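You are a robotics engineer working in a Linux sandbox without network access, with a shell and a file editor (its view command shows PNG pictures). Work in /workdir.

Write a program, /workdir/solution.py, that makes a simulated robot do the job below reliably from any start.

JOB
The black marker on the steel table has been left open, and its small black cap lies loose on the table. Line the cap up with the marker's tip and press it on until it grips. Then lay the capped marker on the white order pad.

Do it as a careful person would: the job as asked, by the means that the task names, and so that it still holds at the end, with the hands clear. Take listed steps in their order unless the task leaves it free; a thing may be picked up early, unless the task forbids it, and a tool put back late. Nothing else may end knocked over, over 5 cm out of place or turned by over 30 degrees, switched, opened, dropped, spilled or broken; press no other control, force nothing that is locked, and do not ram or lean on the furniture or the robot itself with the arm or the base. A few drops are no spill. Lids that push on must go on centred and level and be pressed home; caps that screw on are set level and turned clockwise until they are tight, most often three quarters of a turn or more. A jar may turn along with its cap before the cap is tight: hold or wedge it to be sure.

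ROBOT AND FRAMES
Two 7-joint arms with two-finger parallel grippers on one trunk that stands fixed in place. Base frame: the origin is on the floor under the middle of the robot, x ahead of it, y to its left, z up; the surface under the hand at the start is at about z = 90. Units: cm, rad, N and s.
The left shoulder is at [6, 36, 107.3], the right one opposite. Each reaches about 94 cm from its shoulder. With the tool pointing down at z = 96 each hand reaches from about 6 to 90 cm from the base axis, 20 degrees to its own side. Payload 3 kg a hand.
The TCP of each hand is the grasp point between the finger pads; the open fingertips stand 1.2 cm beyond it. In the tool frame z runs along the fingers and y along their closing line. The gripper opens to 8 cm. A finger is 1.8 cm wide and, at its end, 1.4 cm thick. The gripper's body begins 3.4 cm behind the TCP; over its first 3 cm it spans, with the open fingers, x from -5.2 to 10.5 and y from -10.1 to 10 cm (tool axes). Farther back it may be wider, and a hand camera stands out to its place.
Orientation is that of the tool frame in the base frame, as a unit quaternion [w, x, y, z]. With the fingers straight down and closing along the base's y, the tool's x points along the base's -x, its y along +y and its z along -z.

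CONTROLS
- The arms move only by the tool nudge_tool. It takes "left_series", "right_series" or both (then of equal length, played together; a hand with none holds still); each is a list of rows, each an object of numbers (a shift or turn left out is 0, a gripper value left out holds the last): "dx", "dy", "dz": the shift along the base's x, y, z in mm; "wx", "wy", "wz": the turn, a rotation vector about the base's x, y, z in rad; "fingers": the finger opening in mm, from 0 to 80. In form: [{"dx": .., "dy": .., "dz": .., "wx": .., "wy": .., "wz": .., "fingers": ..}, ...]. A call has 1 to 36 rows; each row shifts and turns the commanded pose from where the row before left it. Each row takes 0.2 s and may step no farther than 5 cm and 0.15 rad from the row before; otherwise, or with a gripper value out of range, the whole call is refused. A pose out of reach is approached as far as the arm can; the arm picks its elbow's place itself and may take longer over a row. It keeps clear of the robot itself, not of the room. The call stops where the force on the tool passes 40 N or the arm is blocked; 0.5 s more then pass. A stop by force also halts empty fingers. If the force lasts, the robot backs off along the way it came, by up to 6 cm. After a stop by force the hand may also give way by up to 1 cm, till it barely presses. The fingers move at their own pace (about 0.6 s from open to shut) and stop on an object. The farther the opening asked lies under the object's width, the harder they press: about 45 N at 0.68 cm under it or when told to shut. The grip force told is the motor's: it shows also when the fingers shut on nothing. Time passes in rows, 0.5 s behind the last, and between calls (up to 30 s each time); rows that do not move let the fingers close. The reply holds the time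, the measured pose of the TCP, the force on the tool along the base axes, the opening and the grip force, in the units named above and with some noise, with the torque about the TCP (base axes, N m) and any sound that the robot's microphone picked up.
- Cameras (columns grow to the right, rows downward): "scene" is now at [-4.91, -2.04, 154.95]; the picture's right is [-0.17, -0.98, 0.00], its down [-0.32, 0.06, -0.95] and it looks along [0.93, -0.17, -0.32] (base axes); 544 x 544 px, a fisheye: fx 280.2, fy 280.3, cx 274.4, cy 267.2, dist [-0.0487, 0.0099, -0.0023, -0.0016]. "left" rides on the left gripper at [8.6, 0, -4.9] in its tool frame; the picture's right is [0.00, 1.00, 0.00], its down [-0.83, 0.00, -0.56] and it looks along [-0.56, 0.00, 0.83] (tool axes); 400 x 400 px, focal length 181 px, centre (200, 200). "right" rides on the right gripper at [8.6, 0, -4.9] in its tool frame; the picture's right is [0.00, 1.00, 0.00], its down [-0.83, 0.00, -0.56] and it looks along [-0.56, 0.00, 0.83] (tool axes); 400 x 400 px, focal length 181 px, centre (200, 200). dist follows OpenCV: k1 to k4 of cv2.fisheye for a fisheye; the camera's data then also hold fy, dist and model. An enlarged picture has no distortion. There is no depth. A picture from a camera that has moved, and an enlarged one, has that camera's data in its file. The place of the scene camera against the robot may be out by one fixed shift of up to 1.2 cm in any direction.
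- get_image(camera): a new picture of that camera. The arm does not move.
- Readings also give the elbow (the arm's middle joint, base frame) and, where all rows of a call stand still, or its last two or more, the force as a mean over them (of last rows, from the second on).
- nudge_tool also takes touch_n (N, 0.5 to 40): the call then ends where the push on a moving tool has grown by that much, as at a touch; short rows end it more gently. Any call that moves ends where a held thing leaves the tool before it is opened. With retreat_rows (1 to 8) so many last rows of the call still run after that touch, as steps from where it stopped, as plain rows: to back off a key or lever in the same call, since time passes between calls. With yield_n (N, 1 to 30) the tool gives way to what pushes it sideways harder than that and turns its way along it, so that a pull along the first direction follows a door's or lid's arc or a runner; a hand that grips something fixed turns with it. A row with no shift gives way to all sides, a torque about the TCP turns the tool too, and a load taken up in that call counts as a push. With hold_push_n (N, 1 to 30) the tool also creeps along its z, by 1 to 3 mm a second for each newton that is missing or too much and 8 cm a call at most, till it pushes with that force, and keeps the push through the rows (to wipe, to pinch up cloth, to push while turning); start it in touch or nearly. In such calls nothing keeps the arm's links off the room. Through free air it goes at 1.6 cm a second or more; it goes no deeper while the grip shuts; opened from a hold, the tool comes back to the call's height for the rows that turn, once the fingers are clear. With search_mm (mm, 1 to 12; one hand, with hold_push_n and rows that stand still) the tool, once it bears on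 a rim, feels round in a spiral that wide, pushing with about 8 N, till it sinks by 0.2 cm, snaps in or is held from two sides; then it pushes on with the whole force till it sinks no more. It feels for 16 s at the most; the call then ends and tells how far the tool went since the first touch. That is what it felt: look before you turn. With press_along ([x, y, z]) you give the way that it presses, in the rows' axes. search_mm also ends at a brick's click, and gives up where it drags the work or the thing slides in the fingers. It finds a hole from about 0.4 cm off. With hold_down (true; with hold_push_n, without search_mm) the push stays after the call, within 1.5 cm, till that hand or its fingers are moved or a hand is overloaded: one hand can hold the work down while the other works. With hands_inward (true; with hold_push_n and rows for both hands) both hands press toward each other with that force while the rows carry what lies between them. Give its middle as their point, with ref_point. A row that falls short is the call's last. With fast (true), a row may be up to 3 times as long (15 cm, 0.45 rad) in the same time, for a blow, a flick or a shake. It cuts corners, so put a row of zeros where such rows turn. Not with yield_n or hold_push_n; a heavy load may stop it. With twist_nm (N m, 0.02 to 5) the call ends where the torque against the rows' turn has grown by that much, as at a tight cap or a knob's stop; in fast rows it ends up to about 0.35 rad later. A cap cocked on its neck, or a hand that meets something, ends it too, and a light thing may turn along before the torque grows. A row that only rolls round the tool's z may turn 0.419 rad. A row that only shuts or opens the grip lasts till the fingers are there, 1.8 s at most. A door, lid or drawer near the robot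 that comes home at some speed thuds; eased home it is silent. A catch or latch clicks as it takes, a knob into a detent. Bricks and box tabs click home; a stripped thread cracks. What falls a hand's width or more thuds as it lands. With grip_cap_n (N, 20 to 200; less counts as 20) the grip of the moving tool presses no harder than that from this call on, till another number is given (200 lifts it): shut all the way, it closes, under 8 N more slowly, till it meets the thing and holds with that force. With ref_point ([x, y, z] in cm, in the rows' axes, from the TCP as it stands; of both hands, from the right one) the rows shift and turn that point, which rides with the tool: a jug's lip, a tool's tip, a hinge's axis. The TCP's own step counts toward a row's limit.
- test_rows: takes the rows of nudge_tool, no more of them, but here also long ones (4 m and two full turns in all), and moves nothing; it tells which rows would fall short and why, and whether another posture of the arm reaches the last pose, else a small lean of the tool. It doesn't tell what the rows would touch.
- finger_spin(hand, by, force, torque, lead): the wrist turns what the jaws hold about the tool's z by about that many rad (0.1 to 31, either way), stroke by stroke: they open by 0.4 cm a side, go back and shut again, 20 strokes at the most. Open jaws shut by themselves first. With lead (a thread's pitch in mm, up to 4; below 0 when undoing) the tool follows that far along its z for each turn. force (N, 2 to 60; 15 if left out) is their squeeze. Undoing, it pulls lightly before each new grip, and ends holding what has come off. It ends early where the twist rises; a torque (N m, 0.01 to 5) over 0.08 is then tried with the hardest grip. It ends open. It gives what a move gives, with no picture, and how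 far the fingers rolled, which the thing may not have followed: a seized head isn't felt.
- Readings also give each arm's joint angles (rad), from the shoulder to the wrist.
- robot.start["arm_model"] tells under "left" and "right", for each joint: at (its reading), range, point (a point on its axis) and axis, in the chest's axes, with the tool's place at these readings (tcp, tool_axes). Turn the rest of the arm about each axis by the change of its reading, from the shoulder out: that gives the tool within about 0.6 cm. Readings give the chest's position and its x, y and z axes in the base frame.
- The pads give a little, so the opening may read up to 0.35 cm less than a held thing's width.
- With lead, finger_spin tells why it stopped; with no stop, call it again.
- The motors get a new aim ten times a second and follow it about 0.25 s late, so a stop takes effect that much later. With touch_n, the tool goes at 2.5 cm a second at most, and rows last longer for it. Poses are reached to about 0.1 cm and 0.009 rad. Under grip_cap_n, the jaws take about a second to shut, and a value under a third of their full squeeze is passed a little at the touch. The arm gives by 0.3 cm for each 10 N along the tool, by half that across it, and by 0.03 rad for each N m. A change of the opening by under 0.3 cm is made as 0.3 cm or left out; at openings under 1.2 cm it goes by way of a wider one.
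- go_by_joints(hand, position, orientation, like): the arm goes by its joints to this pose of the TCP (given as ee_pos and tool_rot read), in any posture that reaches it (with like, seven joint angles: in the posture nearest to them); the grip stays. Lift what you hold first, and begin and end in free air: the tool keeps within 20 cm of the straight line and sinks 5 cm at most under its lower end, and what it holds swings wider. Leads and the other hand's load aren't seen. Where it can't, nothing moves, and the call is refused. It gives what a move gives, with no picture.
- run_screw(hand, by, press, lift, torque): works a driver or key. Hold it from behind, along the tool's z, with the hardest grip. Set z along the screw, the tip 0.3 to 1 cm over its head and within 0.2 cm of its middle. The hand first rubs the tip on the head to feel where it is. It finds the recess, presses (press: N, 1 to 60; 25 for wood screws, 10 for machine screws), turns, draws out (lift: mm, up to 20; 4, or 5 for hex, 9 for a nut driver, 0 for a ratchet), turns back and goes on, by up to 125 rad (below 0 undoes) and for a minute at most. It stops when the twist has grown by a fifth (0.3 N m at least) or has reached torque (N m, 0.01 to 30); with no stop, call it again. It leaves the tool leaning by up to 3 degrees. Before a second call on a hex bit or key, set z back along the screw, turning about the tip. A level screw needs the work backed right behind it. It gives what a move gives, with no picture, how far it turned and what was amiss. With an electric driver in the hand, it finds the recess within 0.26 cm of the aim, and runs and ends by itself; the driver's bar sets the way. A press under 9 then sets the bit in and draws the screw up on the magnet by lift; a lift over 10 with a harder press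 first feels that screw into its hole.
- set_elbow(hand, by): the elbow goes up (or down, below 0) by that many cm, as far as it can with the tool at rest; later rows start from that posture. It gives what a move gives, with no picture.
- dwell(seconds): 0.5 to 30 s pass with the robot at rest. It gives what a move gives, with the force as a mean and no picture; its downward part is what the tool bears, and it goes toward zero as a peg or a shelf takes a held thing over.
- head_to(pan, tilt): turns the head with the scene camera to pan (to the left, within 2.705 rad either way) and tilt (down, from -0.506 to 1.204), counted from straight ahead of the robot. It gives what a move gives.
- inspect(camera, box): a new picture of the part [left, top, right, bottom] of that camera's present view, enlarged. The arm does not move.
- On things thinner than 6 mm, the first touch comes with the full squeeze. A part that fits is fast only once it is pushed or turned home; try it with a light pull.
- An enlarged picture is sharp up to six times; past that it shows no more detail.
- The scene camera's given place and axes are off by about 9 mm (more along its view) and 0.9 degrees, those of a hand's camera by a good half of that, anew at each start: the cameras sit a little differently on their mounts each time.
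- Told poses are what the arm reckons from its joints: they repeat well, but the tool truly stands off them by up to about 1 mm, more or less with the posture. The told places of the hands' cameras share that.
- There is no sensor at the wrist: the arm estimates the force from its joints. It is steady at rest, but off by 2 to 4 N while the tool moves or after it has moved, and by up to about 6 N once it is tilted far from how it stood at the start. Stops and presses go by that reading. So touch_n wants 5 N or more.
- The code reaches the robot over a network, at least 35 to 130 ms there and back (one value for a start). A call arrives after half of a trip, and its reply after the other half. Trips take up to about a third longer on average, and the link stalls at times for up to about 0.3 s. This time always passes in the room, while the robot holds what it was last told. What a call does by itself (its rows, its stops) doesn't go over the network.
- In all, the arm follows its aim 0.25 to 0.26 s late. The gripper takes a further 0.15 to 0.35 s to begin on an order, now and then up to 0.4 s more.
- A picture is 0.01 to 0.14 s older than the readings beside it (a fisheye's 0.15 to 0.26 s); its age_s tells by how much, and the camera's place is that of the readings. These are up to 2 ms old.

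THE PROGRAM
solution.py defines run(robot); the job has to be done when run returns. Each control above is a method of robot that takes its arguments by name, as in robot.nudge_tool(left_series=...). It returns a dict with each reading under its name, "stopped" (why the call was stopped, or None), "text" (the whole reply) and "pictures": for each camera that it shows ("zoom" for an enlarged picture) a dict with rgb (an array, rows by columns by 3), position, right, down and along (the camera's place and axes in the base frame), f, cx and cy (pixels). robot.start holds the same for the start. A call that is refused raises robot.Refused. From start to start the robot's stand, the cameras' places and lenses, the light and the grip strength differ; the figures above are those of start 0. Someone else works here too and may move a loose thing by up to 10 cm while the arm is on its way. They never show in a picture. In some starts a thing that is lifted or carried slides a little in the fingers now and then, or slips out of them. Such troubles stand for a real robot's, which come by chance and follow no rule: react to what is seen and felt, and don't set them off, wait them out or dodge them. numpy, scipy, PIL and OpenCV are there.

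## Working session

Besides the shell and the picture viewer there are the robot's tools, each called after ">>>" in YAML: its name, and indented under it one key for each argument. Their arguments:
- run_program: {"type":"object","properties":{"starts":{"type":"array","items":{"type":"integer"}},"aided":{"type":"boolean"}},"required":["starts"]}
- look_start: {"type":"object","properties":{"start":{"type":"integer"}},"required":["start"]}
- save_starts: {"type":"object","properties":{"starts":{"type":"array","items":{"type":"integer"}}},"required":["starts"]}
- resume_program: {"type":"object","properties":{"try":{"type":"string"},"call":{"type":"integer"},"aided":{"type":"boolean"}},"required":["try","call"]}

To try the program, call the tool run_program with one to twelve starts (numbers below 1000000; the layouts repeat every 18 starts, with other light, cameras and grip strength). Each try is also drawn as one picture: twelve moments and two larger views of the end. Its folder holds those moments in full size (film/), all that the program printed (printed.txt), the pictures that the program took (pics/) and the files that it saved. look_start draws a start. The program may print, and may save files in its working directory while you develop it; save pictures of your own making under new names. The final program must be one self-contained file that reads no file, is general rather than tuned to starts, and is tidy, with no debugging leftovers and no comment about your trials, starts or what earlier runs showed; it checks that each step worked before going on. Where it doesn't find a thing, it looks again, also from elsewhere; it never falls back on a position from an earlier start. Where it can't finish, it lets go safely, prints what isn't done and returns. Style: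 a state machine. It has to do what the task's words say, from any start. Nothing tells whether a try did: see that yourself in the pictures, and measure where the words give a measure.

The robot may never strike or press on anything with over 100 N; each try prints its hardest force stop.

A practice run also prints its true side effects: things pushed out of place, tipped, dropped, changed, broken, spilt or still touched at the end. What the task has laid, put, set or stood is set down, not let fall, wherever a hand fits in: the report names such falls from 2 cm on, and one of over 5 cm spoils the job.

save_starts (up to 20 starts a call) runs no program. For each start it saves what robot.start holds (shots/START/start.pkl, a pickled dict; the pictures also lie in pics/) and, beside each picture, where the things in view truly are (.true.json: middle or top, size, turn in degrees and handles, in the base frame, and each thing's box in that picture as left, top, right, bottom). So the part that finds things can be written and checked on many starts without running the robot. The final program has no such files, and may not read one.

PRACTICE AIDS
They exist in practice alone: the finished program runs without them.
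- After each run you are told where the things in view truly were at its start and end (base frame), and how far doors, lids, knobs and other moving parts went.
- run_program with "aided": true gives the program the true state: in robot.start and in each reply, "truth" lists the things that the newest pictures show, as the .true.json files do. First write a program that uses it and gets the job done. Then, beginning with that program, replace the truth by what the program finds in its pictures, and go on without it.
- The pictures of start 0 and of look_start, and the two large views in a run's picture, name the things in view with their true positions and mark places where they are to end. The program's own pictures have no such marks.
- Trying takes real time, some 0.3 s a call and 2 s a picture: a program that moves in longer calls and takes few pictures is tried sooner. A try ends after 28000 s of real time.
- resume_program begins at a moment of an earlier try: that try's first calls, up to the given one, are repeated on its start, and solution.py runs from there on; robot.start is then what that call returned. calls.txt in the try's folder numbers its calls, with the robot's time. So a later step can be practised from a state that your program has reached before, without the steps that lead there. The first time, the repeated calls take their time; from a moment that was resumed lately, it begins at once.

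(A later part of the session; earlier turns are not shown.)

```bash
cd /workdir && cat src/f_arms.py src/g_skills.py
```

```text
# ---------------------------------------------------------------------------------------------
# The robot
# ---------------------------------------------------------------------------------------------
LEFT, RIGHT = HANDS = 'left', 'right'
OTHER = {LEFT: RIGHT, RIGHT: LEFT}
SIDE = {LEFT: 1, RIGHT: -1}
MOST_ROWS = 36


class Trouble(Exception):
    """A step did not work out."""


class NoRoom(Trouble):
    """No pose or way that was considered is both clear and in reach."""


def camera_of(picture):
    return pose(picture['position'], np.column_stack([picture['right'], picture['down'], picture['along']]))


def rows_through(poses):
    """The rows that lead through these poses; what one row loses by rounding, the next makes up."""
    aim, rows = poses[0], []
    for target in poses[1:]:
        shift, spin = np.round(10 * (target - aim)[:3, 3], 1), np.round(turn_between(aim, target), 3)
        aim = pose(aim[:3, 3] + shift / 10, (turn(spin) @ aim)[:3, :3])
        rows.append(dict(zip(('dx', 'dy', 'dz', 'wx', 'wy', 'wz'), map(float, [*shift, *spin]))))
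    return rows


class Arms:
    """The two hands, what they hold, and the cameras."""

    def __init__(self, robot):
        self.robot = robot
        self.reading = robot.start
        self.lenses = dict(robot.start['pictures'])
        self.mounts = {hand: inverse(self.tool(hand)) @ camera_of(self.lenses[hand]) for hand in HANDS}
        self.holds = {}
        self.heard = ''

    def call(self, control, **arguments):
        try:
            reply = getattr(self.robot, control)(**arguments)
        except self.robot.Refused as refusal:
            raise Trouble(f'{control} was refused: {refusal}') from refusal
        if 'left_ee_pos' in reply:
            self.reading = reply
        self.heard += f" {reply.get('heard', '')}"
        return reply

    def tool(self, hand):
        w, x, y, z = self.reading[f'{hand}_tool_rot']
        return pose(self.reading[f'{hand}_ee_pos'], Rotation.from_quat([x, y, z, w]).as_matrix())

    def gap(self, hand):
        return self.reading[f'{hand}_finger_gap']

    def force(self, hand):
        return np.array(self.reading.get(f'{hand}_mean force', self.reading[f'{hand}_contact_force']))

    def held_pose(self, hand):
        return self.tool(hand) @ self.holds[hand].grip

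    def grips_something(self, hand):
        return 1.0 < self.gap(hand) < 2.2

    def reaches(self, hand, poses):
        poses = [poses[round(k)] for k in np.linspace(0, len(poses) - 1, min(len(poses), MOST_ROWS))]
        return 'every row is in reach' in self.call('test_rows', **{f'{hand}_series': rows_through(poses)})['text']

    def move(self, goals, step=3.0, still=1, **options):
        """Moves the hands together, each straight toward its goal, and then keeps still for some rows."""
        series = {hand: rows_through(between(self.tool(hand), goal, step)) for hand, goal in goals.items()}
        count = max(map(len, series.values())) + still
        for first in range(0, count, MOST_ROWS):
            rows = {f'{hand}_series': (rows + [{}] * count)[first:min(first + MOST_ROWS, count)]
                    for hand, rows in series.items()}
            if self.call('nudge_tool', **rows, **options)['stopped']:
                break
        for hand in self.holds:
            if not self.grips_something(hand):
                raise Trouble(f'the part has slipped out of the {hand} hand')

    def go(self, goals, **options):
        """A move that has to arrive."""
        self.move(goals, **options)
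        for hand, goal in goals.items():
            if not near(self.tool(hand), goal, 0.6, 0.05):
                raise Trouble(f"the {hand} hand did not get there ({self.reading['stopped']})")

    def set_fingers(self, hand, opening):
        if abs(self.gap(hand) - opening) > 0.2:
            self.call('nudge_tool', **{f'{hand}_series': [{'fingers': float(10 * opening)}, {}, {}]})

    def enlarged(self, camera, centre, half):
        size = self.lenses[camera]['rgb'].shape[0]
        half = int(np.clip(half, size / 12, size / 2))
        column, row = map(int, np.clip(centre, half, size - half))
        box = [column - half, row - half, column + half, row + half]
        return self.call('inspect', camera=camera, box=box)['pictures']['zoom']

    def view(self, hand, centre, half):
        picture = self.enlarged(hand, centre, half)
        return View(picture, self.tool(hand) @ self.mounts[hand])

    def look(self, hand, point, radius):
        """The view from this hand of what lies within radius of the point."""
        lens = self.lenses[hand]
        x, y, depth = moved(inverse(self.tool(hand) @ self.mounts[hand]), point)
        scale = lens['f'] / max(depth, 1.0)
        return self.view(hand, (lens['cx'] + scale * x, lens['cy'] + scale * y), scale * radius)

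    def look_from_head(self, point):
        """The closest view of the point that the scene camera gives."""
        lens = self.lenses['scene']
        sight = unit(moved(inverse(camera_of(lens)), point))
        centre = (lens['cx'], lens['cy']) + lens['f'] * np.arccos(sight[2]) * unit(sight[:2])
        picture = self.enlarged('scene', centre, 0)
        return View(picture, camera_of(picture))

    def lower_head(self):
        self.call('head_to', pan=0.0, tilt=0.7)
        self.lenses['scene'] = self.call('get_image', camera='scene')['pictures']['scene']

    def calibrate(self, hand):
        """Learns how the camera really sits on the hand from its view of the open fingers."""
        views = [self.view(hand, (column, 300), 70) for column in (90, 310)]
        share, error = camera_error(views, [8, 8], self.tool(hand))
        if share < 0.5:
            raise Trouble(f'the {hand} camera does not show the fingers clearly')
        self.mounts[hand] = inverse(error @ self.tool(hand)) @ views[0].camera

    def blockers(self):
        """The parts of the hands that can hide something from a camera."""
        return [(Boxes(fingers(self.gap(hand) + 0.1) + PALM), self.tool(hand)) for hand in HANDS]


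# ---------------------------------------------------------------------------------------------
# Skills: choosing poses, getting there, finding and handling the parts
# ---------------------------------------------------------------------------------------------
Stance = namedtuple('Stance', 'hand tool opening hold margin least')
Stance.__doc__ = """A hand at a pose, its opening and its load, with the room that it should have and must have."""
Option = namedtuple('Option', 'cost stances result')
FAINT, POSSIBLE, LIKELY, PAD_SEEN = 0.4, 0.55, 0.66, 0.86
CERTAIN = {MARKER: 0.77, CAPPED: 0.72, CAP: 0.87, None: PAD_SEEN}
UNDECIDED_SHADE = 0.52
LEAST_GAP_ON_CAP = 1.45
LOOKOUTS = [((-4, 0), 14), ((-10, -8), 22), ((2, 8), 30)]


class Skills:
    """What the states of the job are made of. The cap belongs to the left hand, the marker to the right."""

    def __init__(self, robot):
        self.arms = Arms(robot)
        self.holds = self.arms.holds
        self.room = None
        self.shapes = {LEFT: [CAP], RIGHT: [MARKER]}
        self.resting = {}
        self.failed_grasps = []

    def other_part(self, hand):
        """The other hand's part, if it is known where it is, as a list of shape and pose."""
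        other = OTHER[hand]
        if other in self.holds:
            return [(self.holds[other].shape, self.arms.held_pose(other))]
        return [self.resting[other][:2]] if other in self.resting and self.resting[other].share else []

    def stance(self, hand, tool, margin=2.0):
        least = min(margin, margin / 2) - 0.7
        return Stance(hand, tool, round(self.arms.gap(hand), 1), self.holds.get(hand), margin, least)

    def clearance(self, stance, obstacles):
        """The least room round a hand and its load. Fingers and load may come five times as near the ground."""
        points, radii = hand_surface(stance.opening), np.zeros(len(hand_surface(stance.opening)))
        if stance.hold:
            axis = moved(stance.hold.grip, stance.hold.shape.axis())
            points, radii = np.vstack([points, axis]), np.append(radii, np.full(len(axis), 0.5))
        world = moved(stance.tool, points)
        gaps = [self.room.distance(world) - radii,
                np.where((points[:, 2] > -1) | (radii > 0), 5, 1) * (world[:, 2] - self.room.ground(world))]
        gaps += [shape.distance(moved(inverse(placed), world)) - radii for shape, placed in obstacles]
        return np.min(gaps)

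    def obstacles(self, hand):
        other = OTHER[hand]
        return [(whole_hand(self.arms.gap(other)), self.arms.tool(other))] + self.other_part(hand)

    def choose(self, options, obstacles, reachable, what):
        """The result of the cheapest option that has room and is in reach; a tight fit adds to the cost."""
        best, limit = None, np.inf
        for option in sorted(options, key=lambda option: option.cost):
            cost = option.cost
            for stance in option.stances:
                if cost < limit:
                    room = self.clearance(stance, obstacles)
                    lack = max(0, stance.margin - room)
                    cost = max(cost, option.cost + 8 * lack * (1 + lack)) if room > stance.least else np.inf
            if cost < limit and reachable(option):
                best, limit = option, cost
        if best is None:
            raise NoRoom(f'there is no room to {what}')
        return best.result

    def can_take(self, stance):
        return self.arms.reaches(stance.hand, between(self.arms.tool(stance.hand), stance.tool, 8))

    def in_reach(self, option):
        return all(map(self.can_take, option.stances[::2]))

    def travel(self, hand, goal):
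        """Takes the hand to the goal, straight or by the shortest way over or in front of what stands between."""
        def way(corners):
            return [tool for start, end in zip(corners, corners[1:]) for tool in between(start, end, 2.5)]

        def stance_at(tool):
            margins = [room - 0.2 + 0.15 * np.linalg.norm((tool - end)[:3, 3]) for end, room in zip(ends, rooms)]
            return self.stance(hand, tool, min(2.0, *margins))

        ends, obstacles = [self.arms.tool(hand), goal], self.obstacles(hand)
        rooms = [self.clearance(self.stance(hand, end), obstacles) for end in ends]
        top, routes = max(end[2, 3] for end in ends), [(0, ends)]
        for rise, back in grid([0, 3, 6, 10, 15, 21, 28], [0, 3, 6, 10, 15]):
            corners = [pose((-back, 0, top + rise - end[2, 3])) @ end for end in ends]
            over_the_edge = (hand in self.holds) * max(0, self.room.front + 3 - min(end[0, 3] for end in corners))
            routes.append((1 + 0.25 * rise + 0.3 * back + over_the_edge, [ends[0], *corners, goal]))
        options = [Option(cost, map(stance_at, way(route)), route) for cost, route in routes]
        route = self.choose(options, obstacles, lambda option: self.arms.reaches(hand, way(option.result)),
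                            f'move the {hand} hand')
        for corner in route[1:]:
            if not near(self.arms.tool(hand), corner, 0.05, 0.005):
                self.arms.go({hand: corner})

    def travel_to_any(self, hand, goals, what):
        """Takes the hand to the cheapest of these goals, given as cost and pose, that has room."""
        options = [Option(cost, [self.stance(hand, tool, 2.5)], tool) for cost, tool in goals]
        self.travel(hand, self.choose(options, self.obstacles(hand), self.in_reach, what))

    def park(self, hand):
        self.travel(hand, facing(0, (46, 33 * SIDE[hand], TABLE + 30)))

    def make_way(self, hand, point):
        """Takes this hand aside, so that the other one can work at the point."""
        if SIDE[hand] * (self.arms.tool(hand)[1, 3] - point[1]) > 23:
            return
        if hand not in self.holds:
            return self.park(hand)
        goals = []
        for inward, aside, height, heading in grid([5, 8, 11], [25, 28], [8, 10, 13, 16, 20, 25, 31], [-0.4, 0, 0.4]):
            place = self.room.front + inward, point[1] + SIDE[hand] * aside, TABLE + height
            goals.append((0.4 * (11 - inward) + 0.2 * (aside - 25) + 0.5 * height + abs(heading), facing(heading, place)))
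        self.travel_to_any(hand, goals, 'wait')

    def lookouts(self, hand, point):
        """Takes the hand to one place after another from which to see the point; gives a radius to search."""
        for offset, radius in LOOKOUTS:
            place = point[:2] + offset
            self.make_way(OTHER[hand], place)
            goals = [(0.3 * (height - 10 - radius) ** 2 / 10 + back, facing(0, (place[0] - back, place[1], TABLE + height)))
                     for height, back in grid([24, 29, 35, 40], [0, 6, 12])]
            self.travel_to_any(hand, goals, 'look from above')
            yield radius

    def search(self, hand, shapes, point, radius, blockers):
        """Looks over the table round the point, and then closely at each likely place."""
        def parts_round(place, reach, step):
            plan = Plan(place, 1.25 * reach, step, self.room)
            return find_parts(self.arms.look(hand, place, reach), plan, shapes, blockers)

        blockers, best = self.arms.blockers() + blockers, surest([])
        for guess in parts_round(np.array([*point[:2], TABLE]), radius + 3, 0.3)[:6 if CAP in shapes else 3]:
            for found in parts_round(middle_of(guess), 0.6 * shapes[0].length + 3.5, 0.25):
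                seen_twice = found.shape is guess.shape and lies_alike(found, guess, 1.0)
                best = surest([best, found, found._replace(share=seen_twice * (found.share + guess.share) / 2)])
            if best.share > CERTAIN[best.shape]:
                break
        return best

    def note_marker(self, point, radius):
        """The marker's end can pass for the cap, so the left hand first sees whether the marker lies round here."""
        marker = self.search(LEFT, self.shapes[RIGHT], point, radius, [])
        if marker.share > CERTAIN[marker.shape]:
            self.resting[RIGHT] = marker

    def locate(self, hand):
        """Finds this hand's part anew, beginning where it was last known to be."""
        self.resting[hand] = self.resting[hand]._replace(share=0.0)
        point, best = middle_of(self.resting[hand]), surest([])
        for radius in self.lookouts(hand, point):
            if hand == LEFT and RIGHT in self.resting:
                self.note_marker(point, radius)
            best = surest([best, self.search(hand, self.shapes[hand], point, radius, self.other_part(hand))])
            if best.share > LIKELY:
                break
        if best.share < POSSIBLE:
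            raise Trouble(f'the part for the {hand} hand is not to be seen')
        self.resting[hand] = self.oriented(hand, best)
        return self.resting[hand]

    def shade_of_end(self, hand, cap, outward):
        """Looks at the end of the lying cap that points this way; one that is out of reach counts as undecided."""
        middle, goals = middle_of(cap), []
        for height, heading in grid([14, 19, 25, 31], span(-2, 2, 0.25)):
            eye = (facing(heading) @ self.arms.mounts[hand])[:3, 3]
            if outward @ level(heading) < 0.1:
                tool = facing(heading, middle + height * (Z + 0.65 * outward) - eye)
                goals.append((0.3 * height + 2 * abs(heading), tool))
        try:
            self.travel_to_any(hand, goals, 'look at the end of the cap')
        except NoRoom:
            return UNDECIDED_SHADE
        view = self.arms.look(hand, middle, 4.5)
        return end_shade(view, self.fit_again(hand, view, cap, [cap.placed, reversed_pose(cap)]))

    def oriented(self, hand, part):
        """A lying cap is looked at from either end: the darker one is its mouth. Other parts need no such look."""
        if part.shape is not CAP or stands(part.placed):
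            return part
        self.make_way(OTHER[hand], middle_of(part))
        front, back = (self.shade_of_end(hand, part, side * part.placed[:3, 2]) for side in (1, -1))
        return part if front < back else part._replace(placed=reversed_pose(part))

    def fit_again(self, hand, view, part, starts):
        blockers = self.arms.blockers() + self.other_part(hand)
        found = polished(view, surest([find_near(view, part.shape, [start], 1.5, blockers) for start in starts]), blockers)
        if found.shape is not CAP or stands(found.placed):
            return found
        # One view tells the distance of so short a thing badly, but the ground that it lies on is known.
        return set_on(self.room.ground(middle_of(found)), found, view.eye)

    def look_closely(self, hand):
        """Fits the resting part again, at or near the place where it is thought to be."""
        part = self.resting[hand]
        view = self.arms.look(hand, middle_of(part), 0.5 * part.shape.length + 3)
        return self.fit_again(hand, view, part, [part.placed] + [reversed_pose(part)] * (part.shape is not CAP))

    def locate_pad(self, hand):
        point = self.room.pad[:3, 3]
        for radius in self.lookouts(hand, point):
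            pad = find_pad(self.arms.look(hand, point, radius + 8), Plan(point, radius + 12, 0.4), self.arms.blockers())
            if pad.share > PAD_SEEN:
                self.room.pad = pad.placed
                return
        raise Trouble('the order pad is not to be seen')

    def hover(self, hand):
        """Chooses how to take the resting part, and brings the opened hand above that grasp."""
        part = self.resting[hand]
        self.make_way(OTHER[hand], middle_of(part))
        options = []
        for grasp in grasps(part, self.room):
            # The map is fuller than the things are, and the hand comes down by touch: a tight fit may be tried.
            stances = [Stance(hand, tool, grasp.opening, None, 1.2, -1.0) for tool in (grasp.tool, above(grasp.tool))]
            failures = sum(near(grasp.tool, tool, 0.6, 0.1) for tool in self.failed_grasps)
            options.append(Option(grasp.cost + 12 * failures, stances, grasp))
        grasp = self.choose(options, self.obstacles(hand), self.in_reach, f'take the part with the {hand} hand')
        self.arms.set_fingers(hand, grasp.opening)
        self.travel(hand, above(grasp.tool))
        return grasp

    def approach(self, hand):
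        """Brings the open fingers round the part, following it if it is not where it was; returns the grasp."""
        if not self.resting[hand].share:
            self.locate(hand)
        grasp = self.hover(hand)
        for _ in range(6):
            expected, seen = self.resting[hand], self.look_closely(hand)
            borne_out = seen.share > (FAINT if lies_alike(seen, expected, 0.8) else LIKELY)
            self.resting[hand] = seen if borne_out else self.locate(hand)
            grasp = self.hover(hand)
            if borne_out and lies_alike(seen, expected, 0.35):
                self.failed_grasps.append(grasp.tool)
                self.arms.go({hand: grasp.tool}, step=1.0, touch_n=8)
                return grasp
        raise Trouble(f'the part for the {hand} hand does not stay in place')

    def pick_up(self, hand):
        """Takes and lifts the part; tells whether the grip is one to work with."""
        grasp = self.approach(hand)
        part = self.resting[hand]
        if grasp.usable and part.shape is not CAPPED:
            seen = self.look_closely(hand)
            if seen.share > CERTAIN[part.shape] and not lies_alike(seen, part, 0.6):
                raise Trouble(f'the part has moved under the {hand} hand')
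        self.arms.set_fingers(hand, 0)
        if not self.arms.grips_something(hand) or (part.shape is CAP and self.arms.gap(hand) < LEAST_GAP_ON_CAP):
            self.resting[hand] = part._replace(share=0.0)
            raise Trouble(f'the {hand} hand has missed its part')
        self.holds[hand] = Hold(part.shape, grip_on(self.resting.pop(hand), self.arms.tool(hand)))
        self.failed_grasps.clear()
        self.arms.go({hand: pose(4 * Z) @ self.arms.tool(hand)}, step=1.0)
        return grasp.usable

    def put_stances(self, hand, tool):
        return [Stance(hand, pose(rise * Z) @ tool, 2.8, self.holds[hand], 2.0, 0.3) for rise in (0.3, 4)]

    def put_down(self, hand, tool):
        """Lowers the held part to this pose until it is borne, lets go and draws the hand away."""
        self.travel(hand, pose(4 * Z) @ tool)
        self.arms.move({hand: pose(0.6 * Z) @ tool}, step=0.5, touch_n=8)
        self.arms.move({hand: pose(-0.5 * Z) @ tool}, step=0.25, touch_n=8)
        if self.arms.tool(hand)[2, 3] > tool[2, 3] + 1.0:
            raise Trouble('something is in the way where the part is to lie')
        self.let_go(hand)

    def let_go(self, hand):
        self.resting[hand] = Found(self.holds[hand].shape, self.arms.held_pose(hand), 1.0)
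        del self.holds[hand]
        self.arms.set_fingers(hand, 2.8)
        self.arms.go({hand: pose(5.5 * Z) @ self.arms.tool(hand)}, step=1.0)

    def set_aside(self, hand):
        """Puts the held part on a free, flat spot, away from the other one, where it can be taken in the best way."""
        hold, now, options = self.holds[hand], self.arms.tool(hand), []
        for inward, y, heading in grid(span(6, 20, 2), span(-24, 21, 3), span(-2, 2, 0.34)):
            point = np.array([self.room.front + inward, y, 0])
            tool = putting(hold, heading, point + self.room.ground(point) * Z)
            placed = tool @ hold.grip
            axis = moved(placed, hold.shape.axis())
            again = tool if stands(placed) else lying_grasp(placed, BEST_WAY[hold.shape], self.room)
            on_pad, from_edge = self.room.within_pad(axis), axis[:, 0].min() - self.room.front
            flat = on_pad.max() < -1.5 or on_pad.min() > 4
            if flat and from_edge > 3 and wrist_turn(again) < MOST_HEADING - 0.3:
                apart = min([14] + [shape.distance(moved(inverse(at), axis)).min() for shape, at in self.other_part(hand)])
                cost = (0.15 * np.linalg.norm((tool - now)[:3, 3]) + np.linalg.norm(turn_between(now, tool))
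                        + 1.5 * wrist_turn(again) + 14 - apart + 0.3 * max(0, 8 - from_edge))
                stances = [Stance(hand, at, 4.0, None, 2.4, 0.3) for at in (pose(0.3 * Z) @ again, above(again))]
                options.append(Option(cost, self.put_stances(hand, tool) + stances, tool))
        self.put_down(hand, self.choose(options, self.obstacles(hand), self.in_reach, 'put the part down'))
```

```bash
cd /workdir && cat src/h_job.py
```

```text
# ---------------------------------------------------------------------------------------------
# The job
# ---------------------------------------------------------------------------------------------
class State(Enum):
    PREPARE = auto()
    SURVEY = auto()
    TAKE_CAP = auto()
    TAKE_MARKER = auto()
    LINE_UP = auto()
    PRESS = auto()
    RELEASE = auto()
    LAY_DOWN = auto()
    CHECK = auto()
    RECOVER = auto()
    START_OVER = auto()
    GIVE_UP = auto()
    END = auto()


SURVEY_STANDS = [(63, -1), (55, -10), (57, 8)]
MOST_VISITS = 12
POKES = [(radius * np.cos(angle), radius * np.sin(angle)) for radius, count in ((0, 1), (0.08, 6), (0.16, 10))
         for angle in np.arange(count) * 2 * np.pi / count]


class Job(Skills):
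    """The state machine. Each state has a method of its name, which returns the next state."""

    def __init__(self, robot):
        super().__init__(robot)
        self.visits, self.setbacks = Counter(), Counter()
        self.calibrated = set()
        self.corrections = {}
        self.joining = None

    def run(self):
        state = State.PREPARE
        while state is not State.END:
            self.visits[state] += 1
            if self.visits[state] > MOST_VISITS:
                state = State.GIVE_UP
            try:
                state = getattr(self, state.name.lower())()
            except Exception as trouble:  # Whatever went wrong, the hands must not be left as they are.
                print(f'{state.name}: {trouble}')
                self.setbacks[state] += 1
                state = State.RECOVER if self.setbacks[state] % 3 else State.START_OVER

    def is_capped(self):
        marker = self.holds.get(RIGHT) or self.resting.get(RIGHT)
        return marker is not None and marker.shape is CAPPED

    def next_step(self):
        if self.room is None:
            return State.PREPARE
        if not self.is_capped() and LEFT not in self.holds:
            return State.TAKE_CAP
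        if RIGHT not in self.holds:
            return State.TAKE_MARKER
        return State.LAY_DOWN if self.is_capped() else State.LINE_UP

    def prepare(self):
        """Raises the open hands over the table, at another place each time, and calibrates their cameras."""
        x, y = SURVEY_STANDS[(self.visits[State.PREPARE] - 1) % len(SURVEY_STANDS)]
        height = TABLE + 35
        self.arms.go({hand: pose((height - self.arms.tool(hand)[2, 3]) * Z) @ self.arms.tool(hand) for hand in HANDS})
        self.arms.go({hand: facing(0, (x, y + 15 * SIDE[hand], height)) for hand in HANDS}, still=2)
        self.arms.lower_head()
        for hand in HANDS:
            self.arms.set_fingers(hand, 8)
            if hand not in self.calibrated:
                self.arms.calibrate(hand)
                self.calibrated.add(hand)
        return State.SURVEY

    def survey(self):
        """Finds the marker, the cap and the pad, and maps what stands round them."""
        def best_seen(find, what):
            best = surest([])
            for hand in (RIGHT, LEFT):
                if best.share <= CERTAIN[best.shape]:
                    best = surest([best, find(hand, self.arms.tool(hand)[:3, 3] * [1, 1, 0] + [8, 0, TABLE])])
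            if best.share <= (LIKELY if best.shape else PAD_SEEN):
                raise Trouble(f'the {what} is not to be seen')
            return best

        pad = best_seen(lambda hand, point: find_pad(self.arms.look(hand, point, 45), Plan(point, 40, 0.4),
                                                     self.arms.blockers()), 'order pad')
        parts = {RIGHT: best_seen(lambda hand, point: self.search(hand, self.shapes[RIGHT], point, 24, []), 'marker')}
        if parts[RIGHT].shape is MARKER:
            parts[LEFT] = best_seen(lambda hand, point: self.search(hand, [CAP], point, 24, [parts[RIGHT][:2]]), 'cap')

        stands_at, views = {hand: self.arms.tool(hand) for hand in HANDS}, {hand: [] for hand in HANDS}
        for shift in (0 * X, 4 * X, -4 * X, 4 * Y, -4 * Y):
            self.arms.go({hand: pose(shift) @ stands_at[hand] for hand in HANDS}, still=2)
            for hand in HANDS:
                views[hand].append(self.arms.view(hand, (200, 160), 150))
        self.room = Room(np.vstack([stereo_points(views[hand]) for hand in HANDS]), pad.placed, parts.values())
        self.resting = parts
        if LEFT in parts and not stands(parts[LEFT].placed):
            self.locate(LEFT)
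        return self.next_step()

    def take(self, hand):
        if not self.pick_up(hand):
            self.set_aside(hand)
        return self.next_step()

    def take_cap(self):
        return self.take(LEFT)

    def take_marker(self):
        return self.take(RIGHT)

    def true_tool(self, hand):
        """The told pose of the tool, corrected by what the cameras have shown."""
        return self.arms.tool(hand) @ self.corrections[hand]

    def sighted_pose(self, hand):
        return self.true_tool(hand) @ self.holds[hand].grip

    def tool_for(self, hand, placed):
        return placed @ inverse(self.corrections[hand] @ self.holds[hand].grip)

    def measure(self, play):
        """Measures the cap and the marker, as they face each other, with all three cameras."""
        marker = self.sighted_pose(RIGHT)
        views = [self.arms.look(LEFT, moved(marker, 2.8 * Z), 4.7), self.arms.look(RIGHT, moved(marker, 2.3 * Z), 3.5),
                 self.arms.look_from_head(moved(marker, 1.3 * Z))]
        for hand, view in zip(HANDS, views):
            view.camera = self.true_tool(hand) @ self.arms.mounts[hand]
        seen = measure_holds(views, [self.true_tool(hand) for hand in HANDS], [self.holds[hand] for hand in HANDS],
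                             self.arms.blockers(), play)
        if np.median(seen.shares, axis=0).min() < POSSIBLE:
            raise Trouble('the parts do not show clearly in the hands')
        for hand, hold, placed in zip(HANDS, seen.holds, seen.places):
            self.holds[hand] = hold
            self.corrections[hand] = inverse(self.arms.tool(hand)) @ placed @ inverse(hold.grip)

    def steer_cap(self, gap, offset=(0, 0)):
        """Brings the cap exactly in line with the marker, its mouth this far from the seat."""
        for _ in range(3):
            wanted = opposite(self.sighted_pose(RIGHT), gap, offset)
            miss = inverse(wanted) @ self.sighted_pose(LEFT)
            if np.hypot(*miss[:2, 3]) < 0.045 and near(miss, pose(), 0.1, 0.015):
                return
            self.arms.go({LEFT: self.tool_for(LEFT, wanted)}, step=0.4, still=3, touch_n=10)

    def push_cap(self, distance):
        """Moves the cap toward the seat; returns the force along the marker that the right hand then feels."""
        self.arms.move({LEFT: pose(-distance * self.joining) @ self.arms.tool(LEFT)}, step=0.3, still=3)
        return -self.arms.force(RIGHT) @ self.joining

    def gap_to_seat(self):
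        return (self.sighted_pose(LEFT) - self.sighted_pose(RIGHT))[:3, 3] @ self.joining

    def line_up(self):
        """Holds the two parts facing each other low over the table and corrects for how they sit in the hands."""
        self.corrections = {hand: pose() for hand in HANDS}
        options = []
        for inward, y, height, heading in grid([5, 6.5, 8, 10], span(-22, 4, 2), [7.5, 9, 11, 13, 16, 20, 25], [1.4, 1.57]):
            site = presented((self.room.front + inward, y, TABLE + height), heading)
            places = [(LEFT, opposite(site, 0)), (LEFT, waiting(site)), (RIGHT, site)]
            free_below = self.room.distance(moved(site, CAPPED.axis()) * [1, 1, 0] + TABLE * Z).min()
            cost = 0.5 * height + 0.3 * (10 - inward) + 0.1 * abs(y + 10) + 5 * (1.57 - heading) + 0.4 * max(0, 3 - free_below)
            options.append(Option(cost, [self.stance(hand, self.tool_for(hand, placed)) for hand, placed in places], site))
        site = self.choose(options, [], lambda option: all(map(self.can_take, option.stances[1:])), 'join the parts')
        self.make_way(LEFT, moved(site, -6 * Z))
        self.travel(RIGHT, self.tool_for(RIGHT, site))
        self.travel(LEFT, self.tool_for(LEFT, waiting(site)))
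        self.joining = site[:3, 2]
        wanted = {LEFT: opposite(site, 4.5), RIGHT: site}
        self.arms.go({LEFT: self.tool_for(LEFT, wanted[LEFT])}, step=1.0, still=2)
        for _ in range(4):
            self.measure(1.5)
            was_close = all(near(self.sighted_pose(hand), wanted[hand], 0.6, 0.07) for hand in HANDS)
            self.arms.go({hand: self.tool_for(hand, wanted[hand]) for hand in HANDS}, step=0.5, still=2)
            if was_close:
                return State.PRESS
        raise Trouble('the parts do not stay in line')

    def press(self):
        """Slides the cap over the tip, feeling for the neck, and presses until it snaps home."""
        self.steer_cap(NECK_LENGTH + 0.35)
        self.measure(0.4)
        for offset in POKES:
            self.steer_cap(NECK_LENGTH + 0.3, offset)
            unloaded = self.push_cap(0)
            if self.push_cap(0.95) - unloaded < 3 and self.gap_to_seat() < NECK_LENGTH - 0.45:
                break
            self.push_cap(-0.95)
        else:
            raise Trouble('the cap does not go over the neck')

        self.shapes[RIGHT] = [CAPPED, MARKER]
        self.arms.heard = ''
        for distance in (2.4, 0.4, 0.4, 0.4, 0.4):
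            push = self.push_cap(distance) - unloaded
            if push > (15 if 'snap' in self.arms.heard else 26):
                break
        if 'snap' not in self.arms.heard:
            raise Trouble('the cap did not snap on')
        for _ in range(4):
            if push > 3:
                push = self.push_cap(-(push - 1.5) / 15) - unloaded
        return State.RELEASE

    def release(self):
        """Leaves the cap on the marker and draws the left hand off it."""
        self.resting[LEFT] = Found(CAP, self.arms.held_pose(LEFT), 0.0)
        del self.holds[LEFT]
        self.holds[RIGHT] = self.holds[RIGHT]._replace(shape=CAPPED)
        self.arms.set_fingers(LEFT, 4.5)
        self.part_hands()
        if 'pop' in self.arms.heard:
            self.holds[RIGHT] = self.holds[RIGHT]._replace(shape=MARKER)
            raise Trouble('the cap has come off again')
        return State.LAY_DOWN

    def part_hands(self):
        if self.joining is not None:
            away, self.joining = 7 * self.joining, None
            self.arms.move({LEFT: pose(away) @ self.arms.tool(LEFT)}, step=1.0)

    def lay_down(self):
        """Sees where the pad lies now, and lays the capped marker well inside it."""
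        self.locate_pad(LEFT)
        self.park(LEFT)
        pad, hold, options = self.room.pad, self.holds[RIGHT], []
        lengthwise = np.arctan(np.tan(heading_of(pad[:3, 0])))
        for along, across, heading in grid(span(-2, 1, 0.5), span(-3, 3, 1), span(-2, 2, 0.125)):
            point = pad[:3, 3] + along * level(lengthwise) + across * level(lengthwise + np.pi / 2)
            tool = putting(hold, heading, np.array([*point[:2], TABLE + PAD_HEIGHT]))
            margin = self.room.within_pad(moved(tool @ hold.grip, CAPPED.axis())).min()
            if margin > 1.0:
                cost = abs(along + 0.8) + 0.7 * abs(across) + 2 * abs(heading) + 3 * max(0, 2 - margin)
                options.append(Option(cost, self.put_stances(RIGHT, tool), tool))
        self.put_down(RIGHT, self.choose(options, self.obstacles(RIGHT), self.in_reach, 'lay the marker on the pad'))
        return State.CHECK

    def check(self):
        """Makes sure from above that the marker lies on the pad with its cap on, and takes the hands away."""
        self.arms.set_fingers(RIGHT, 8)
        marker = self.locate(RIGHT)
        if marker.shape is not CAPPED:
            raise Trouble('the marker has no cap on')
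        self.locate_pad(RIGHT)
        if self.room.within_pad(moved(marker.placed, CAPPED.axis())).min() < 0.3:
            raise Trouble('the marker does not lie wholly on the pad')
        self.park(RIGHT)
        print('The capped marker lies on the order pad.')
        return State.END

    def free_hands(self):
        """Notes what has been lost, parts the hands and lifts them off the table."""
        for hand in HANDS:
            if hand in self.holds and not self.arms.grips_something(hand):
                self.resting[hand] = Found(self.holds[hand].shape, self.arms.held_pose(hand), 0.0)
                del self.holds[hand]
        self.part_hands()
        for hand in HANDS:
            if hand not in self.holds and self.arms.gap(hand) < 2.5:
                self.arms.set_fingers(hand, 2.8)
            if self.arms.tool(hand)[2, 3] < TABLE + 5:
                self.arms.move({hand: pose(5.5 * Z) @ self.arms.tool(hand)}, step=1.0)

    def recover(self):
        self.free_hands()
        return self.next_step()

    def clear_away(self):
        """Puts down whatever is held and parks both hands."""
        self.free_hands()
        if self.room is not None:
            for hand in sorted(HANDS, key=lambda hand: hand in self.holds):
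                if hand in self.holds:
                    self.make_way(OTHER[hand], self.arms.tool(hand)[:3, 3])
                    self.set_aside(hand)
                self.park(hand)

    def start_over(self):
        self.clear_away()
        return State.PREPARE

    def give_up(self):
        """Clears away; a part for which no place is found is lowered where it is until it is borne."""
        with suppress(Exception):
            self.clear_away()
        for hand in list(self.holds):
            with suppress(Trouble):
                tool = self.arms.tool(hand)
                self.arms.move({hand: pose((TABLE - tool[2, 3]) * Z) @ tool}, step=0.5, touch_n=8)
            with suppress(Trouble):
                self.let_go(hand)
        print('Not done:', 'laying the marker on the order pad.' if self.is_capped()
              else 'putting the cap on the marker and laying it on the order pad.')
        return State.END


def run(robot):
    Job(robot).run()
```

```bash
cd /workdir && cat sc_drop.py devlog.py t_capfit.py t_grasp.py lg.sh dev.py && ls runs | tail -20 && ls runs/027_start122
```

```text
def scenario(job):
    """Dev: the cap falls out of the fingers on its way to the marker, three times."""
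    arms = job.arms
    rng = np.random.default_rng(int(abs(arms.robot.start['left_ee_pos'][0]) * 100))
    old, state = arms.move, dict(n=0, part=rng.uniform(0.5, 1.0))
    def move(goals, **k):
        if list(goals) == [LEFT] and len(job.holds) == 2 and state['n'] < 3 and goals[LEFT][2, 2] > -0.8 or \
           list(goals) == [LEFT] and len(job.holds) == 2 and state['n'] < 3 and k.get('step') == 1.0 and job.joining is not None:
            ps = between(arms.tool(LEFT), goals[LEFT], 0.5)
            old({LEFT: ps[min(len(ps) - 1, int(rng.uniform(0.7, 1.1) * len(ps)))]}, **k)
            at = middle_of(Found(CAP, arms.held_pose(LEFT), 0))
            state['n'] += 1
            arms.set_fingers(LEFT, 2.2); arms.set_fingers(LEFT, 0)
            arms.look_from_head(at); 
            t = arms.call('get_image', camera='left')['truth']; t = t['things'] if isinstance(t, dict) else t
            print('DROPPED from', at, [(x['centre'], x['tilt']) for x in t if x['name'] == 'marker cap'])
            job.setbacks.clear(); job.visits.clear(); job.visits[State.PREPARE] = 1
            return old({LEFT: arms.tool(LEFT)})
        return old(goals, **k)
    arms.move = move
    job.run()


# ===== development only =====
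import pickle as _pk, time as _time, traceback as _tb
np.set_printoptions(precision=2, suppress=True, linewidth=220)
_LOG = []
def _fmt(f):
    if f.placed is None: return 'none'
    if f.shape is None: return f'pad {f.placed[:3,3]} {np.degrees(heading_of(f.placed[:3,0])):.0f} sh {f.share:.2f}'
    n = {MARKER: 'MARKER', CAP: 'CAP', CAPPED: 'CAPPED'}[f.shape]
    return f'{n} {middle_of(f)} {"stand" if stands(f.placed) else round(np.degrees(heading_of(f.placed[:3,2])))} sh {f.share:.2f}'
def _pf(t): return f'{t[:3,3]} r{np.degrees(turn_between(facing(0), t)).round()}'
def _wrap(owner, name, show):
    g = globals()
    old = g[name] if owner is None else getattr(owner, name)
    def new(*a, **k):
        t0 = _time.process_time(); r = old(*a, **k)
        s = show(r, *a, **k)
        if s is not None: print(f'  [{_JOB[0].arms.reading["t"]:.0f} #{_N[0]}] {name} {s} ({_time.process_time()-t0:.1f}s)')
        return r
    if owner is None: g[name] = new
    else: setattr(owner, name, new)
_JOB, _N = [None], [0]
def _truth(r):
    t = r.get('truth')
    if not t: return ''
    if isinstance(t, dict): t = t['things']
    return ' TRUE ' + ' '.join(f"{x['name'][-3:]}{x['centre']}{x['yaw']}/{x['tilt']}" for x in t if x['name'] in ('marker', 'marker cap'))
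def _call(r, self, control, **k):
    _N[0] += 1
    if control in ('inspect', 'get_image'):
        h = k['camera']
        _LOG.append(dict(n=_N[0], cam=h, pic=list(r['pictures'].values())[0], truth=r.get('truth'), mount=self.mounts.get(h),
                         tools=[self.tool(x) for x in HANDS], gaps=[self.gap(x) for x in HANDS]))
    if control == 'test_rows': return None if 'every row' in r['text'] else 'REACH ' + list(k)[0] + r['text'][:150]
    if r.get('stopped') or r.get('heard'): return f"{list(k)[:1]} stopped={r.get('stopped')} heard={r.get('heard')}"
_wrap(Arms, 'call', _call)
_wrap(None, 'camera_error', lambda r, *a: f'{r[0]:.2f}')
_wrap(None, 'find_pad', lambda r, *a: _fmt(r))
_wrap(None, 'find_parts', lambda r, *a: ' | '.join(_fmt(f) for f in r[:3]))
_wrap(Skills, 'look_closely', lambda r, s, h: _fmt(r) + _truth(s.arms.reading))
_wrap(Skills, 'hover', lambda r, s, h: f'{h} cost {r.cost:.1f} {_pf(r.tool)} open {r.opening} usable {r.usable} clear {s.clearance(Stance(h, r.tool, r.opening, None, 0, 0), s.obstacles(h)):.1f}')
_wrap(Skills, 'travel', lambda r, s, h, g: f'{h} {_pf(g)}')
_wrap(Skills, 'pick_up', lambda r, s, h: f'{h} gap {s.arms.gap(h)} F {s.arms.reading[h+"_grip_force"]} grip {s.holds[h].grip[:3,3]} {s.holds[h].grip[:3,2]}')
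_wrap(Skills, 'let_go', lambda r, s, h: f'{h} {_fmt(s.resting[h])}')
def _mh(r, views, tools, holds, blockers, play):
    C, K = r.places; rel = inverse(K) @ C
    _LOG.append(dict(n=_N[0], measure=[h.grip for h in holds], play=play, out=[h.grip for h in r.holds], places=r.places, tools=tools))
    return f'sh {r.shares.ravel()} mouth {rel[:3,3]} ang {np.degrees(rel[:2,2]).round(1)} cap {r.holds[0].grip[:3,3]} {r.holds[0].grip[:3,2]} mk {r.holds[1].grip[:3,3]} {r.holds[1].grip[:3,2]}'
_wrap(None, 'measure_holds', _mh)
_wrap(Job, 'push_cap', lambda r, s, d: f'{d:.2f} F {r:.1f} rel {(inverse(s.sighted_pose(RIGHT)) @ s.sighted_pose(LEFT))[:3,3]}')
_oldroom = Room.__init__
def _room(self, points, pad, parts):
    _oldroom(self, points, pad, parts); print('  room front', round(self.front, 1), len(points))
    _LOG.append(dict(room=points.astype('float32'), pad=pad, parts=[p.placed for p in parts]))
Room.__init__ = _room
for _s in State:
    if _s is not State.END: _wrap(Job, _s.name.lower(), lambda r, s: f'==> {r.name}')
def run(robot):
    job = _JOB[0] = Job(robot)
    try:
        if 'scenario' in globals(): scenario(job)
        else: job.run()
    except Exception: print('EXC', _tb.format_exc()[-1200:])
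    _pk.dump(_LOG, open('data.pkl', 'wb'))
    print('\n' * 2500)
_wrap(None, 'end_shade', lambda r, v, c: f'{r:.2f} {_fmt(c)}')
_wrap(Skills, 'oriented', lambda r, s, h, p: _fmt(r) + _truth(s.arms.reading))
def _go(r, s, goals, **k):
    j = _JOB[0]
    if k.get('step') == 0.4:
        rel = inverse(j.sighted_pose(RIGHT)) @ j.sighted_pose(LEFT)
        return f'steer rel {rel[:3,3]} ang {np.degrees(rel[:2,2]).round(1)} FL {s.force(LEFT)} FR {s.force(RIGHT)}'
#
def _choose(r, s, options, obstacles, reachable, what):
    if not what.startswith('move'): return None
    hand = what.split()[2]
    c = min(s.clearance(s.stance(hand, t), obstacles) for a, b in zip(r, r[1:]) for t in between(a, b, 1))
    ends = [s.clearance(s.stance(hand, t), obstacles) for t in (r[0], r[-1])]
    if len(r) > 2 or c < 1: return f'route {hand} {[t[:3,3].round().tolist() for t in r]} clear {c:.1f} ends {np.array(ends)}'
_wrap(Skills, 'choose', _choose)
_oldinit = Job.__init__
for _s in State:
    if _s is not State.END:
        def _guard(name):
            old = getattr(Job, name)
            def new(self):
                try: return old(self)
                except Trouble: raise
                except Exception: print('EXC', _tb.format_exc()[-900:]); raise
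            setattr(Job, name, new)
        _guard(_s.name.lower())
from dev import *
L=rl('026_start121')
r=[d for d in L if 'room' in d][0]
room=Room(r['room'].astype(float),r['pad'],[Found(s,p,1) for s,p in zip((MARKER,CAP),r['parts'])])
c=np.array([69.2,-16,90.9])
print('front',room.front,'dist',room.distance(moved(lying(CAP,c,np.radians(-10)),CAP.axis())))
for n in [92,97,98,105,110,111]:
    d=pic(L,n); v=vw(d)
    for h in (-10,170):
        f=find_near(v,CAP,[lying(CAP,c,np.radians(h))],1.0,blk(d)); f=polished(v,f,blk(d))
        print(n,h,middle_of(f),round(np.degrees(heading_of(f.placed[:3,2]))),round(f.share,2), round(v.pixels_per_cm(c),1))
from dev import *
import sys
L=rl(sys.argv[1]); r=[d for d in L if 'room' in d][0]
room=Room(r['room'].astype(float),r['pad'],[Found(s,p,1) for s,p in zip((MARKER,CAP),r['parts'])])
mk=Found(MARKER,lying(MARKER,np.array([*map(float,sys.argv[2:4]),90.8]),np.radians(float(sys.argv[4]))),1)
H=(room.field<0).sum(2)*.5-2
im=cv2.applyColorMap(np.clip(H*10+(H>0)*40,0,255).astype('uint8'),cv2.COLORMAP_JET); k=10
im=cv2.resize(im,None,fx=k,fy=k,interpolation=cv2.INTER_NEAREST)
def px(p): return (int((p[1]+55)*2*k),int((p[0]-35)*2*k))
a=moved(mk.placed,MARKER.axis()); cv2.line(im,px(a[0]),px(a[-1]),(255,255,255),15)
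for x in range(55,105,5): cv2.putText(im,str(x),px((x,-34)),0,.5,(255,255,255))
for y in range(-30,55,5): cv2.putText(im,str(y),px((57,y)),0,.5,(255,255,255))
def worst(tool,op):
    P=hand_surface(op); W=moved(tool,P); d=room.distance(W); g=np.where(P[:,2]>-1,5,1)*(W[:,2]-room.ground(W)); k=d.argmin()
    return min(d[k],g.min()),f'room {d[k]:.1f} at tool {P[k]} world {W[k]} ground {g.min():.1f}'
res=[(worst(g.tool,g.opening),g) for g in grasps(mk,room)]
for w,g in sorted(res,key=lambda r:-r[0][0])[:8]+sorted([r for r in res if r[1].usable],key=lambda r:-r[0][0])[:4]:
    print(round(g.cost,1),g.usable,g.opening,g.tool[:3,3],np.degrees(turn_between(facing(0),g.tool)).round(),w[1],'|',round(worst(above(g.tool),g.opening)[0],1))
g=sorted(res,key=lambda r:-r[0][0])[0][1]
for p in moved(g.tool,hand_surface(g.opening)):
    if p[2]<97: cv2.circle(im,px(p),2,(0,0,0),-1)
im=im[400:1300,400:1400]
p=cv2.resize(pic(L,int(sys.argv[5]))['pic']['rgb'][...,::-1],(900,900))
cv2.imwrite('/tmp/a.png',np.hstack([im,p]))
#!/bin/bash
# lg.sh run [pattern] : short log
for d in /workdir/runs/$1; do echo "== $(basename $d)"; grep -v '^$' $d/printed.txt | grep -E "${2:-.}" | grep -vE "${3:-REACH}" | sed -e 's/ ([0-9.]*s)$//' -e 's/  */ /g' -e 's/: the force on the tool.*heard/ touch heard/' | cut -c1-${W:-190}; done
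from dat import *
import glob
np.set_printoptions(precision=2,suppress=True,linewidth=200)
for f in sorted(glob.glob('/workdir/src/[a-h]_*.py')): exec(compile(open(f).read(),f,'exec'))
def tool(r,h):
    q=r[h+'_tool_rot'];return pose(r[h+'_ee_pos'],Rotation.from_quat([*q[1:],q[0]]).as_matrix())
def told(p): return pose(p['position'],np.column_stack([p['right'],p['down'],p['along']]))
def draw(sightings,blockers=(),gamma=0.7,k=2):
    ims={}
    for s,o in zip(sightings,outlines_of(sightings,blockers)):
        im=ims.setdefault(id(s.view),cv2.resize((255*(s.view.rgb/255.)**gamma).astype('uint8'),None,fx=k,fy=k,interpolation=cv2.INTER_CUBIC))
        if len(o.points):
            for u,dk in zip(s.view.trace(o,s.placed)[0],o.darker): cv2.circle(im,tuple(np.round((u+.5)*k-.5).astype(int)),1,(0,255,0) if dk else (255,255,0),-1)
    return list(ims.values())

def rl(run): return pickle.load(open(glob.glob(f'/workdir/runs/{run}/data.pkl')[0],'rb'))
def pic(L,n): return [d for d in L if d.get('n')==n and 'pic' in d][0]
def vw(d):
    if d['cam']=='scene': return View(d['pic'],told(d['pic']))
    return View(d['pic'],d['tools'][HANDS.index(d['cam'])]@d['mount'])
def blk(d): return [(Boxes(fingers(g+.1)+PALM),t) for g,t in zip(d['gaps'],d['tools'])]
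def tru(d,name):
    t=d['truth'] or []
    if isinstance(t,dict): t=t['things']
    return next((x for x in t if x['name']==name),None)
024_start1
024_start10
024_start14
024_start2
024_start5
025_start1
025_start10
025_start5
026_start116
026_start117
026_start118
026_start119
026_start120
026_start121
027_start122
027_start123
027_start124
027_start125
027_start126
027_start127
calls.txt
data.pkl
film
film.png
pics
printed.txt
solution.py
```

```bash
cd /workdir && cat src/a_geometry.py && sed -n 1,110p src/b_fit.py
```

```text
"""Caps the open marker and lays it on the order pad.

The left hand takes the cap and the right hand the marker. Every position comes from the cameras:
the outlines of the parts are fitted to the edges in the pictures, and what stands around them is
mapped by stereo. The state machine is the class Job at the end.

Units are cm, rad and N; a pose is a 4 x 4 matrix.
"""
from collections import Counter, namedtuple
from contextlib import suppress
from copy import copy
from enum import Enum, auto
from functools import lru_cache

import cv2
import numpy as np
from scipy import ndimage
from scipy.spatial import cKDTree
from scipy.spatial.transform import Rotation

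# ---------------------------------------------------------------------------------------------
# Poses
# ---------------------------------------------------------------------------------------------
X, Y, Z = np.eye(3)


def unit(vectors):
    return vectors / np.maximum(np.linalg.norm(vectors, axis=-1, keepdims=True), 1e-9)


def pose(position=(0, 0, 0), rotation=np.eye(3)):
    matrix = np.eye(4)
    matrix[:3, :3], matrix[:3, 3] = rotation, position
    return matrix


def turn(vector):
    return pose(rotation=Rotation.from_rotvec(vector).as_matrix())


def motion(six):
    """A shift by the first three numbers with a turn by the last three."""
    return pose(six[:3]) @ turn(six[3:6])


def aimed(position, z_axis, x_axis):
    """The pose with this z axis whose x axis comes nearest to the given one."""
    z_axis = unit(np.asarray(z_axis, float))
    x_axis = unit(x_axis - z_axis * (x_axis @ z_axis))
    return pose(position, np.column_stack([x_axis, np.cross(z_axis, x_axis), z_axis]))


def level(heading):
    return np.array([np.cos(heading), np.sin(heading), 0.0])


def heading_of(vector):
    return np.arctan2(vector[1], vector[0])


def inverse(matrix):
    return pose(-matrix[:3, :3].T @ matrix[:3, 3], matrix[:3, :3].T)


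def moved(matrix, points):
    return np.asarray(points) @ matrix[:3, :3].T + matrix[:3, 3]


def turn_between(start, end):
    return Rotation.from_matrix(end[:3, :3] @ start[:3, :3].T).as_rotvec()


def near(one, other, distance, angle):
    return (np.linalg.norm(one[:3, 3] - other[:3, 3]) < distance
            and np.linalg.norm(turn_between(one, other)) < angle)


def grid(*ranges):
    """All combinations of the given values, one in each row."""
    return np.stack(np.meshgrid(*ranges, indexing='ij'), -1).reshape(-1, len(ranges)).astype(float)


def span(low, high, step):
    return np.linspace(low, high, int(np.ceil((high - low) / step - 1e-6)) + 1)


# ---------------------------------------------------------------------------------------------
# Pictures, and the fitting of outlines to them
# ---------------------------------------------------------------------------------------------
Outline = namedtuple('Outline', 'points across darker')
Outline.__doc__ = """Points on edges, the directions across them, and whether the side behind is darker (1),
brighter (-1) or either (0)."""


def blurred(image, sigma):
    return cv2.GaussianBlur(image, (0, 0), sigma)


def sampled(image, pixels):
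    """The image's values at these places (any array of column, row); zero outside it."""
    flat = pixels.reshape(-1, 2).astype(np.float32)
    rows = np.pad(flat, ((0, 1000 - len(flat) % 1000), (0, 0))).reshape(-1, 1000, 2)
    values = cv2.remap(image, rows, None, cv2.INTER_LINEAR)
    return values.reshape(-1, *image.shape[2:])[:len(flat)].reshape(pixels.shape[:-1] + image.shape[2:])


class View:
    """One picture and the pose of the camera that took it."""

    def __init__(self, picture, camera):
        self.camera = camera
        self.focal = picture['f']
        self.centre = np.array([picture['cx'], picture['cy']]) - 0.5
        self.rgb = blurred(np.asarray(picture['rgb'], np.float32)[..., :3], 0.9)
        self.size = np.array(self.rgb.shape[1::-1])
        self.grey = self.rgb.mean(2)
        d_row, d_column = np.gradient(self.rgb, axis=(0, 1))
        energy = (d_row ** 2 + d_column ** 2).mean(2)
        self.noise = max(0.3, np.sqrt(np.percentile(energy, 35)))
        slopes = np.dstack([d_column.mean(2), d_row.mean(2)]) * np.sqrt(energy)[..., None]
        directions = np.dstack([(d_column ** 2 - d_row ** 2).mean(2), 2 * (d_column * d_row).mean(2), slopes])
        self.directions = directions / (energy + (2 + 2 * self.noise) ** 2)[..., None]
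        self.softened = {}

    @property
    def eye(self):
        return self.camera[:3, 3]

    def project(self, points):
        local = (points - self.eye) @ self.camera[:3, :3]
        return self.centre + self.focal * local[..., :2] / np.maximum(local[..., 2:], 0.5)

    def shows(self, pixels, border=3):
        return ((pixels > border) & (pixels < self.size - 1 - border)).all(-1)

    def pixels_per_cm(self, point):
        return self.focal / max((point - self.eye) @ self.camera[:3, 2], 1.0)

    def trace(self, outline, placed):
        """Where a placed outline lies in the picture, and its normals there."""
        points = moved(placed, outline.points)
        across = outline.across @ placed[:3, :3].T
        along = unit(np.cross(across, points - self.eye))
        pixels = self.project(points)
        normals = unit(self.project(points + 0.01 * along) - pixels) @ [[0, 1], [-1, 0]]
        outward = ((self.project(points + 0.01 * across) - pixels) * normals).sum(-1, keepdims=True)
        return pixels, normals * np.sign(outward)

    def support(self, outline, placed, shifts, slack):
        """For each shift of the outline, how well edges of the same direction run within slack cm of it."""
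        if not len(outline.points):
            return np.zeros(len(shifts))
        points = moved(placed, outline.points)
        sigma = max(1, round(slack * self.pixels_per_cm(points.mean(0))))
        if sigma not in self.softened:
            soft = blurred(self.directions, sigma) - 0.7 * blurred(self.directions, 3 * sigma)
            self.softened[sigma] = soft * np.sqrt(sigma)
        nx, ny = self.trace(outline, placed)[1].T
        found = sampled(self.softened[sigma], self.project(points + shifts[:, None]))
        wanted = np.column_stack([nx * nx - ny * ny, 2 * nx * ny, outline.darker * nx, outline.darker * ny])
        return (found * wanted).sum(2).mean(1)

    def edges_near(self, outline, placed, reach):
        """For each point of the outline, the best edge within reach cm: pixel, normal and weight."""
        pixels, normals = self.trace(outline, placed)
        reach = max(2.5, reach * self.pixels_per_cm(moved(placed, outline.points.mean(0))))
        steps = np.arange(-int(reach) - 3, int(reach) + 4)
        beside = (normals @ [[0, 1], [-1, 0]])[:, None, None] * np.array([-3, -1.5, 0, 1.5, 3])[:, None]
        places = (pixels[:, None] + normals[:, None] * steps[:, None])[:, :, None] + beside
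        profile = sampled(self.rgb, places).mean(2)
        slope = (profile[:, 2:] - profile[:, :-2]) / 2
        strength = np.sqrt((slope ** 2).mean(2))
        before, peak, after = strength[:, :-2], strength[:, 1:-1], strength[:, 2:]
        steps = steps[2:-2]
        quality = peak / (peak + 1.5 + 2 * self.noise) * (peak >= before) * (peak > after)
        quality *= (peak > 0.5 + self.noise) & self.shows(places[:, 2:-2, 2])
        quality *= np.where(slope[:, 1:-1].mean(2) * outline.darker[:, None] < 0, 0.5, 1.0)
        best = np.arange(len(pixels)), (quality * np.exp(-0.7 * (steps / reach) ** 2)).argmax(1)
        bend = np.minimum(before[best] - 2 * peak[best] + after[best], -1e-6)
        offset = steps[best[1]] + np.clip(0.5 * (before[best] - after[best]) / bend, -0.5, 0.5)
        return pixels + normals * offset[:, None], normals, quality[best] * self.shows(pixels)


Sighting = namedtuple('Sighting', 'view shape placed')


def outlines_of(sightings, blockers=()):
    """The visible outline of each sighting; the others in its view and the blockers may hide parts."""
    outlines = []
    for sighting in sightings:
        others = [(other.shape, other.placed) for other in sightings
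                  if other.view is sighting.view and other is not sighting]
        outline = sighting.shape.outline(moved(inverse(sighting.placed), sighting.view.eye))
        points = moved(sighting.placed, outline.points)
        seen = sighting.view.shows(sighting.view.project(points))
        rays = points[:, None] + unit(sighting.view.eye - points)[:, None] * span(0.2, 9, 0.25)[:, None]
```

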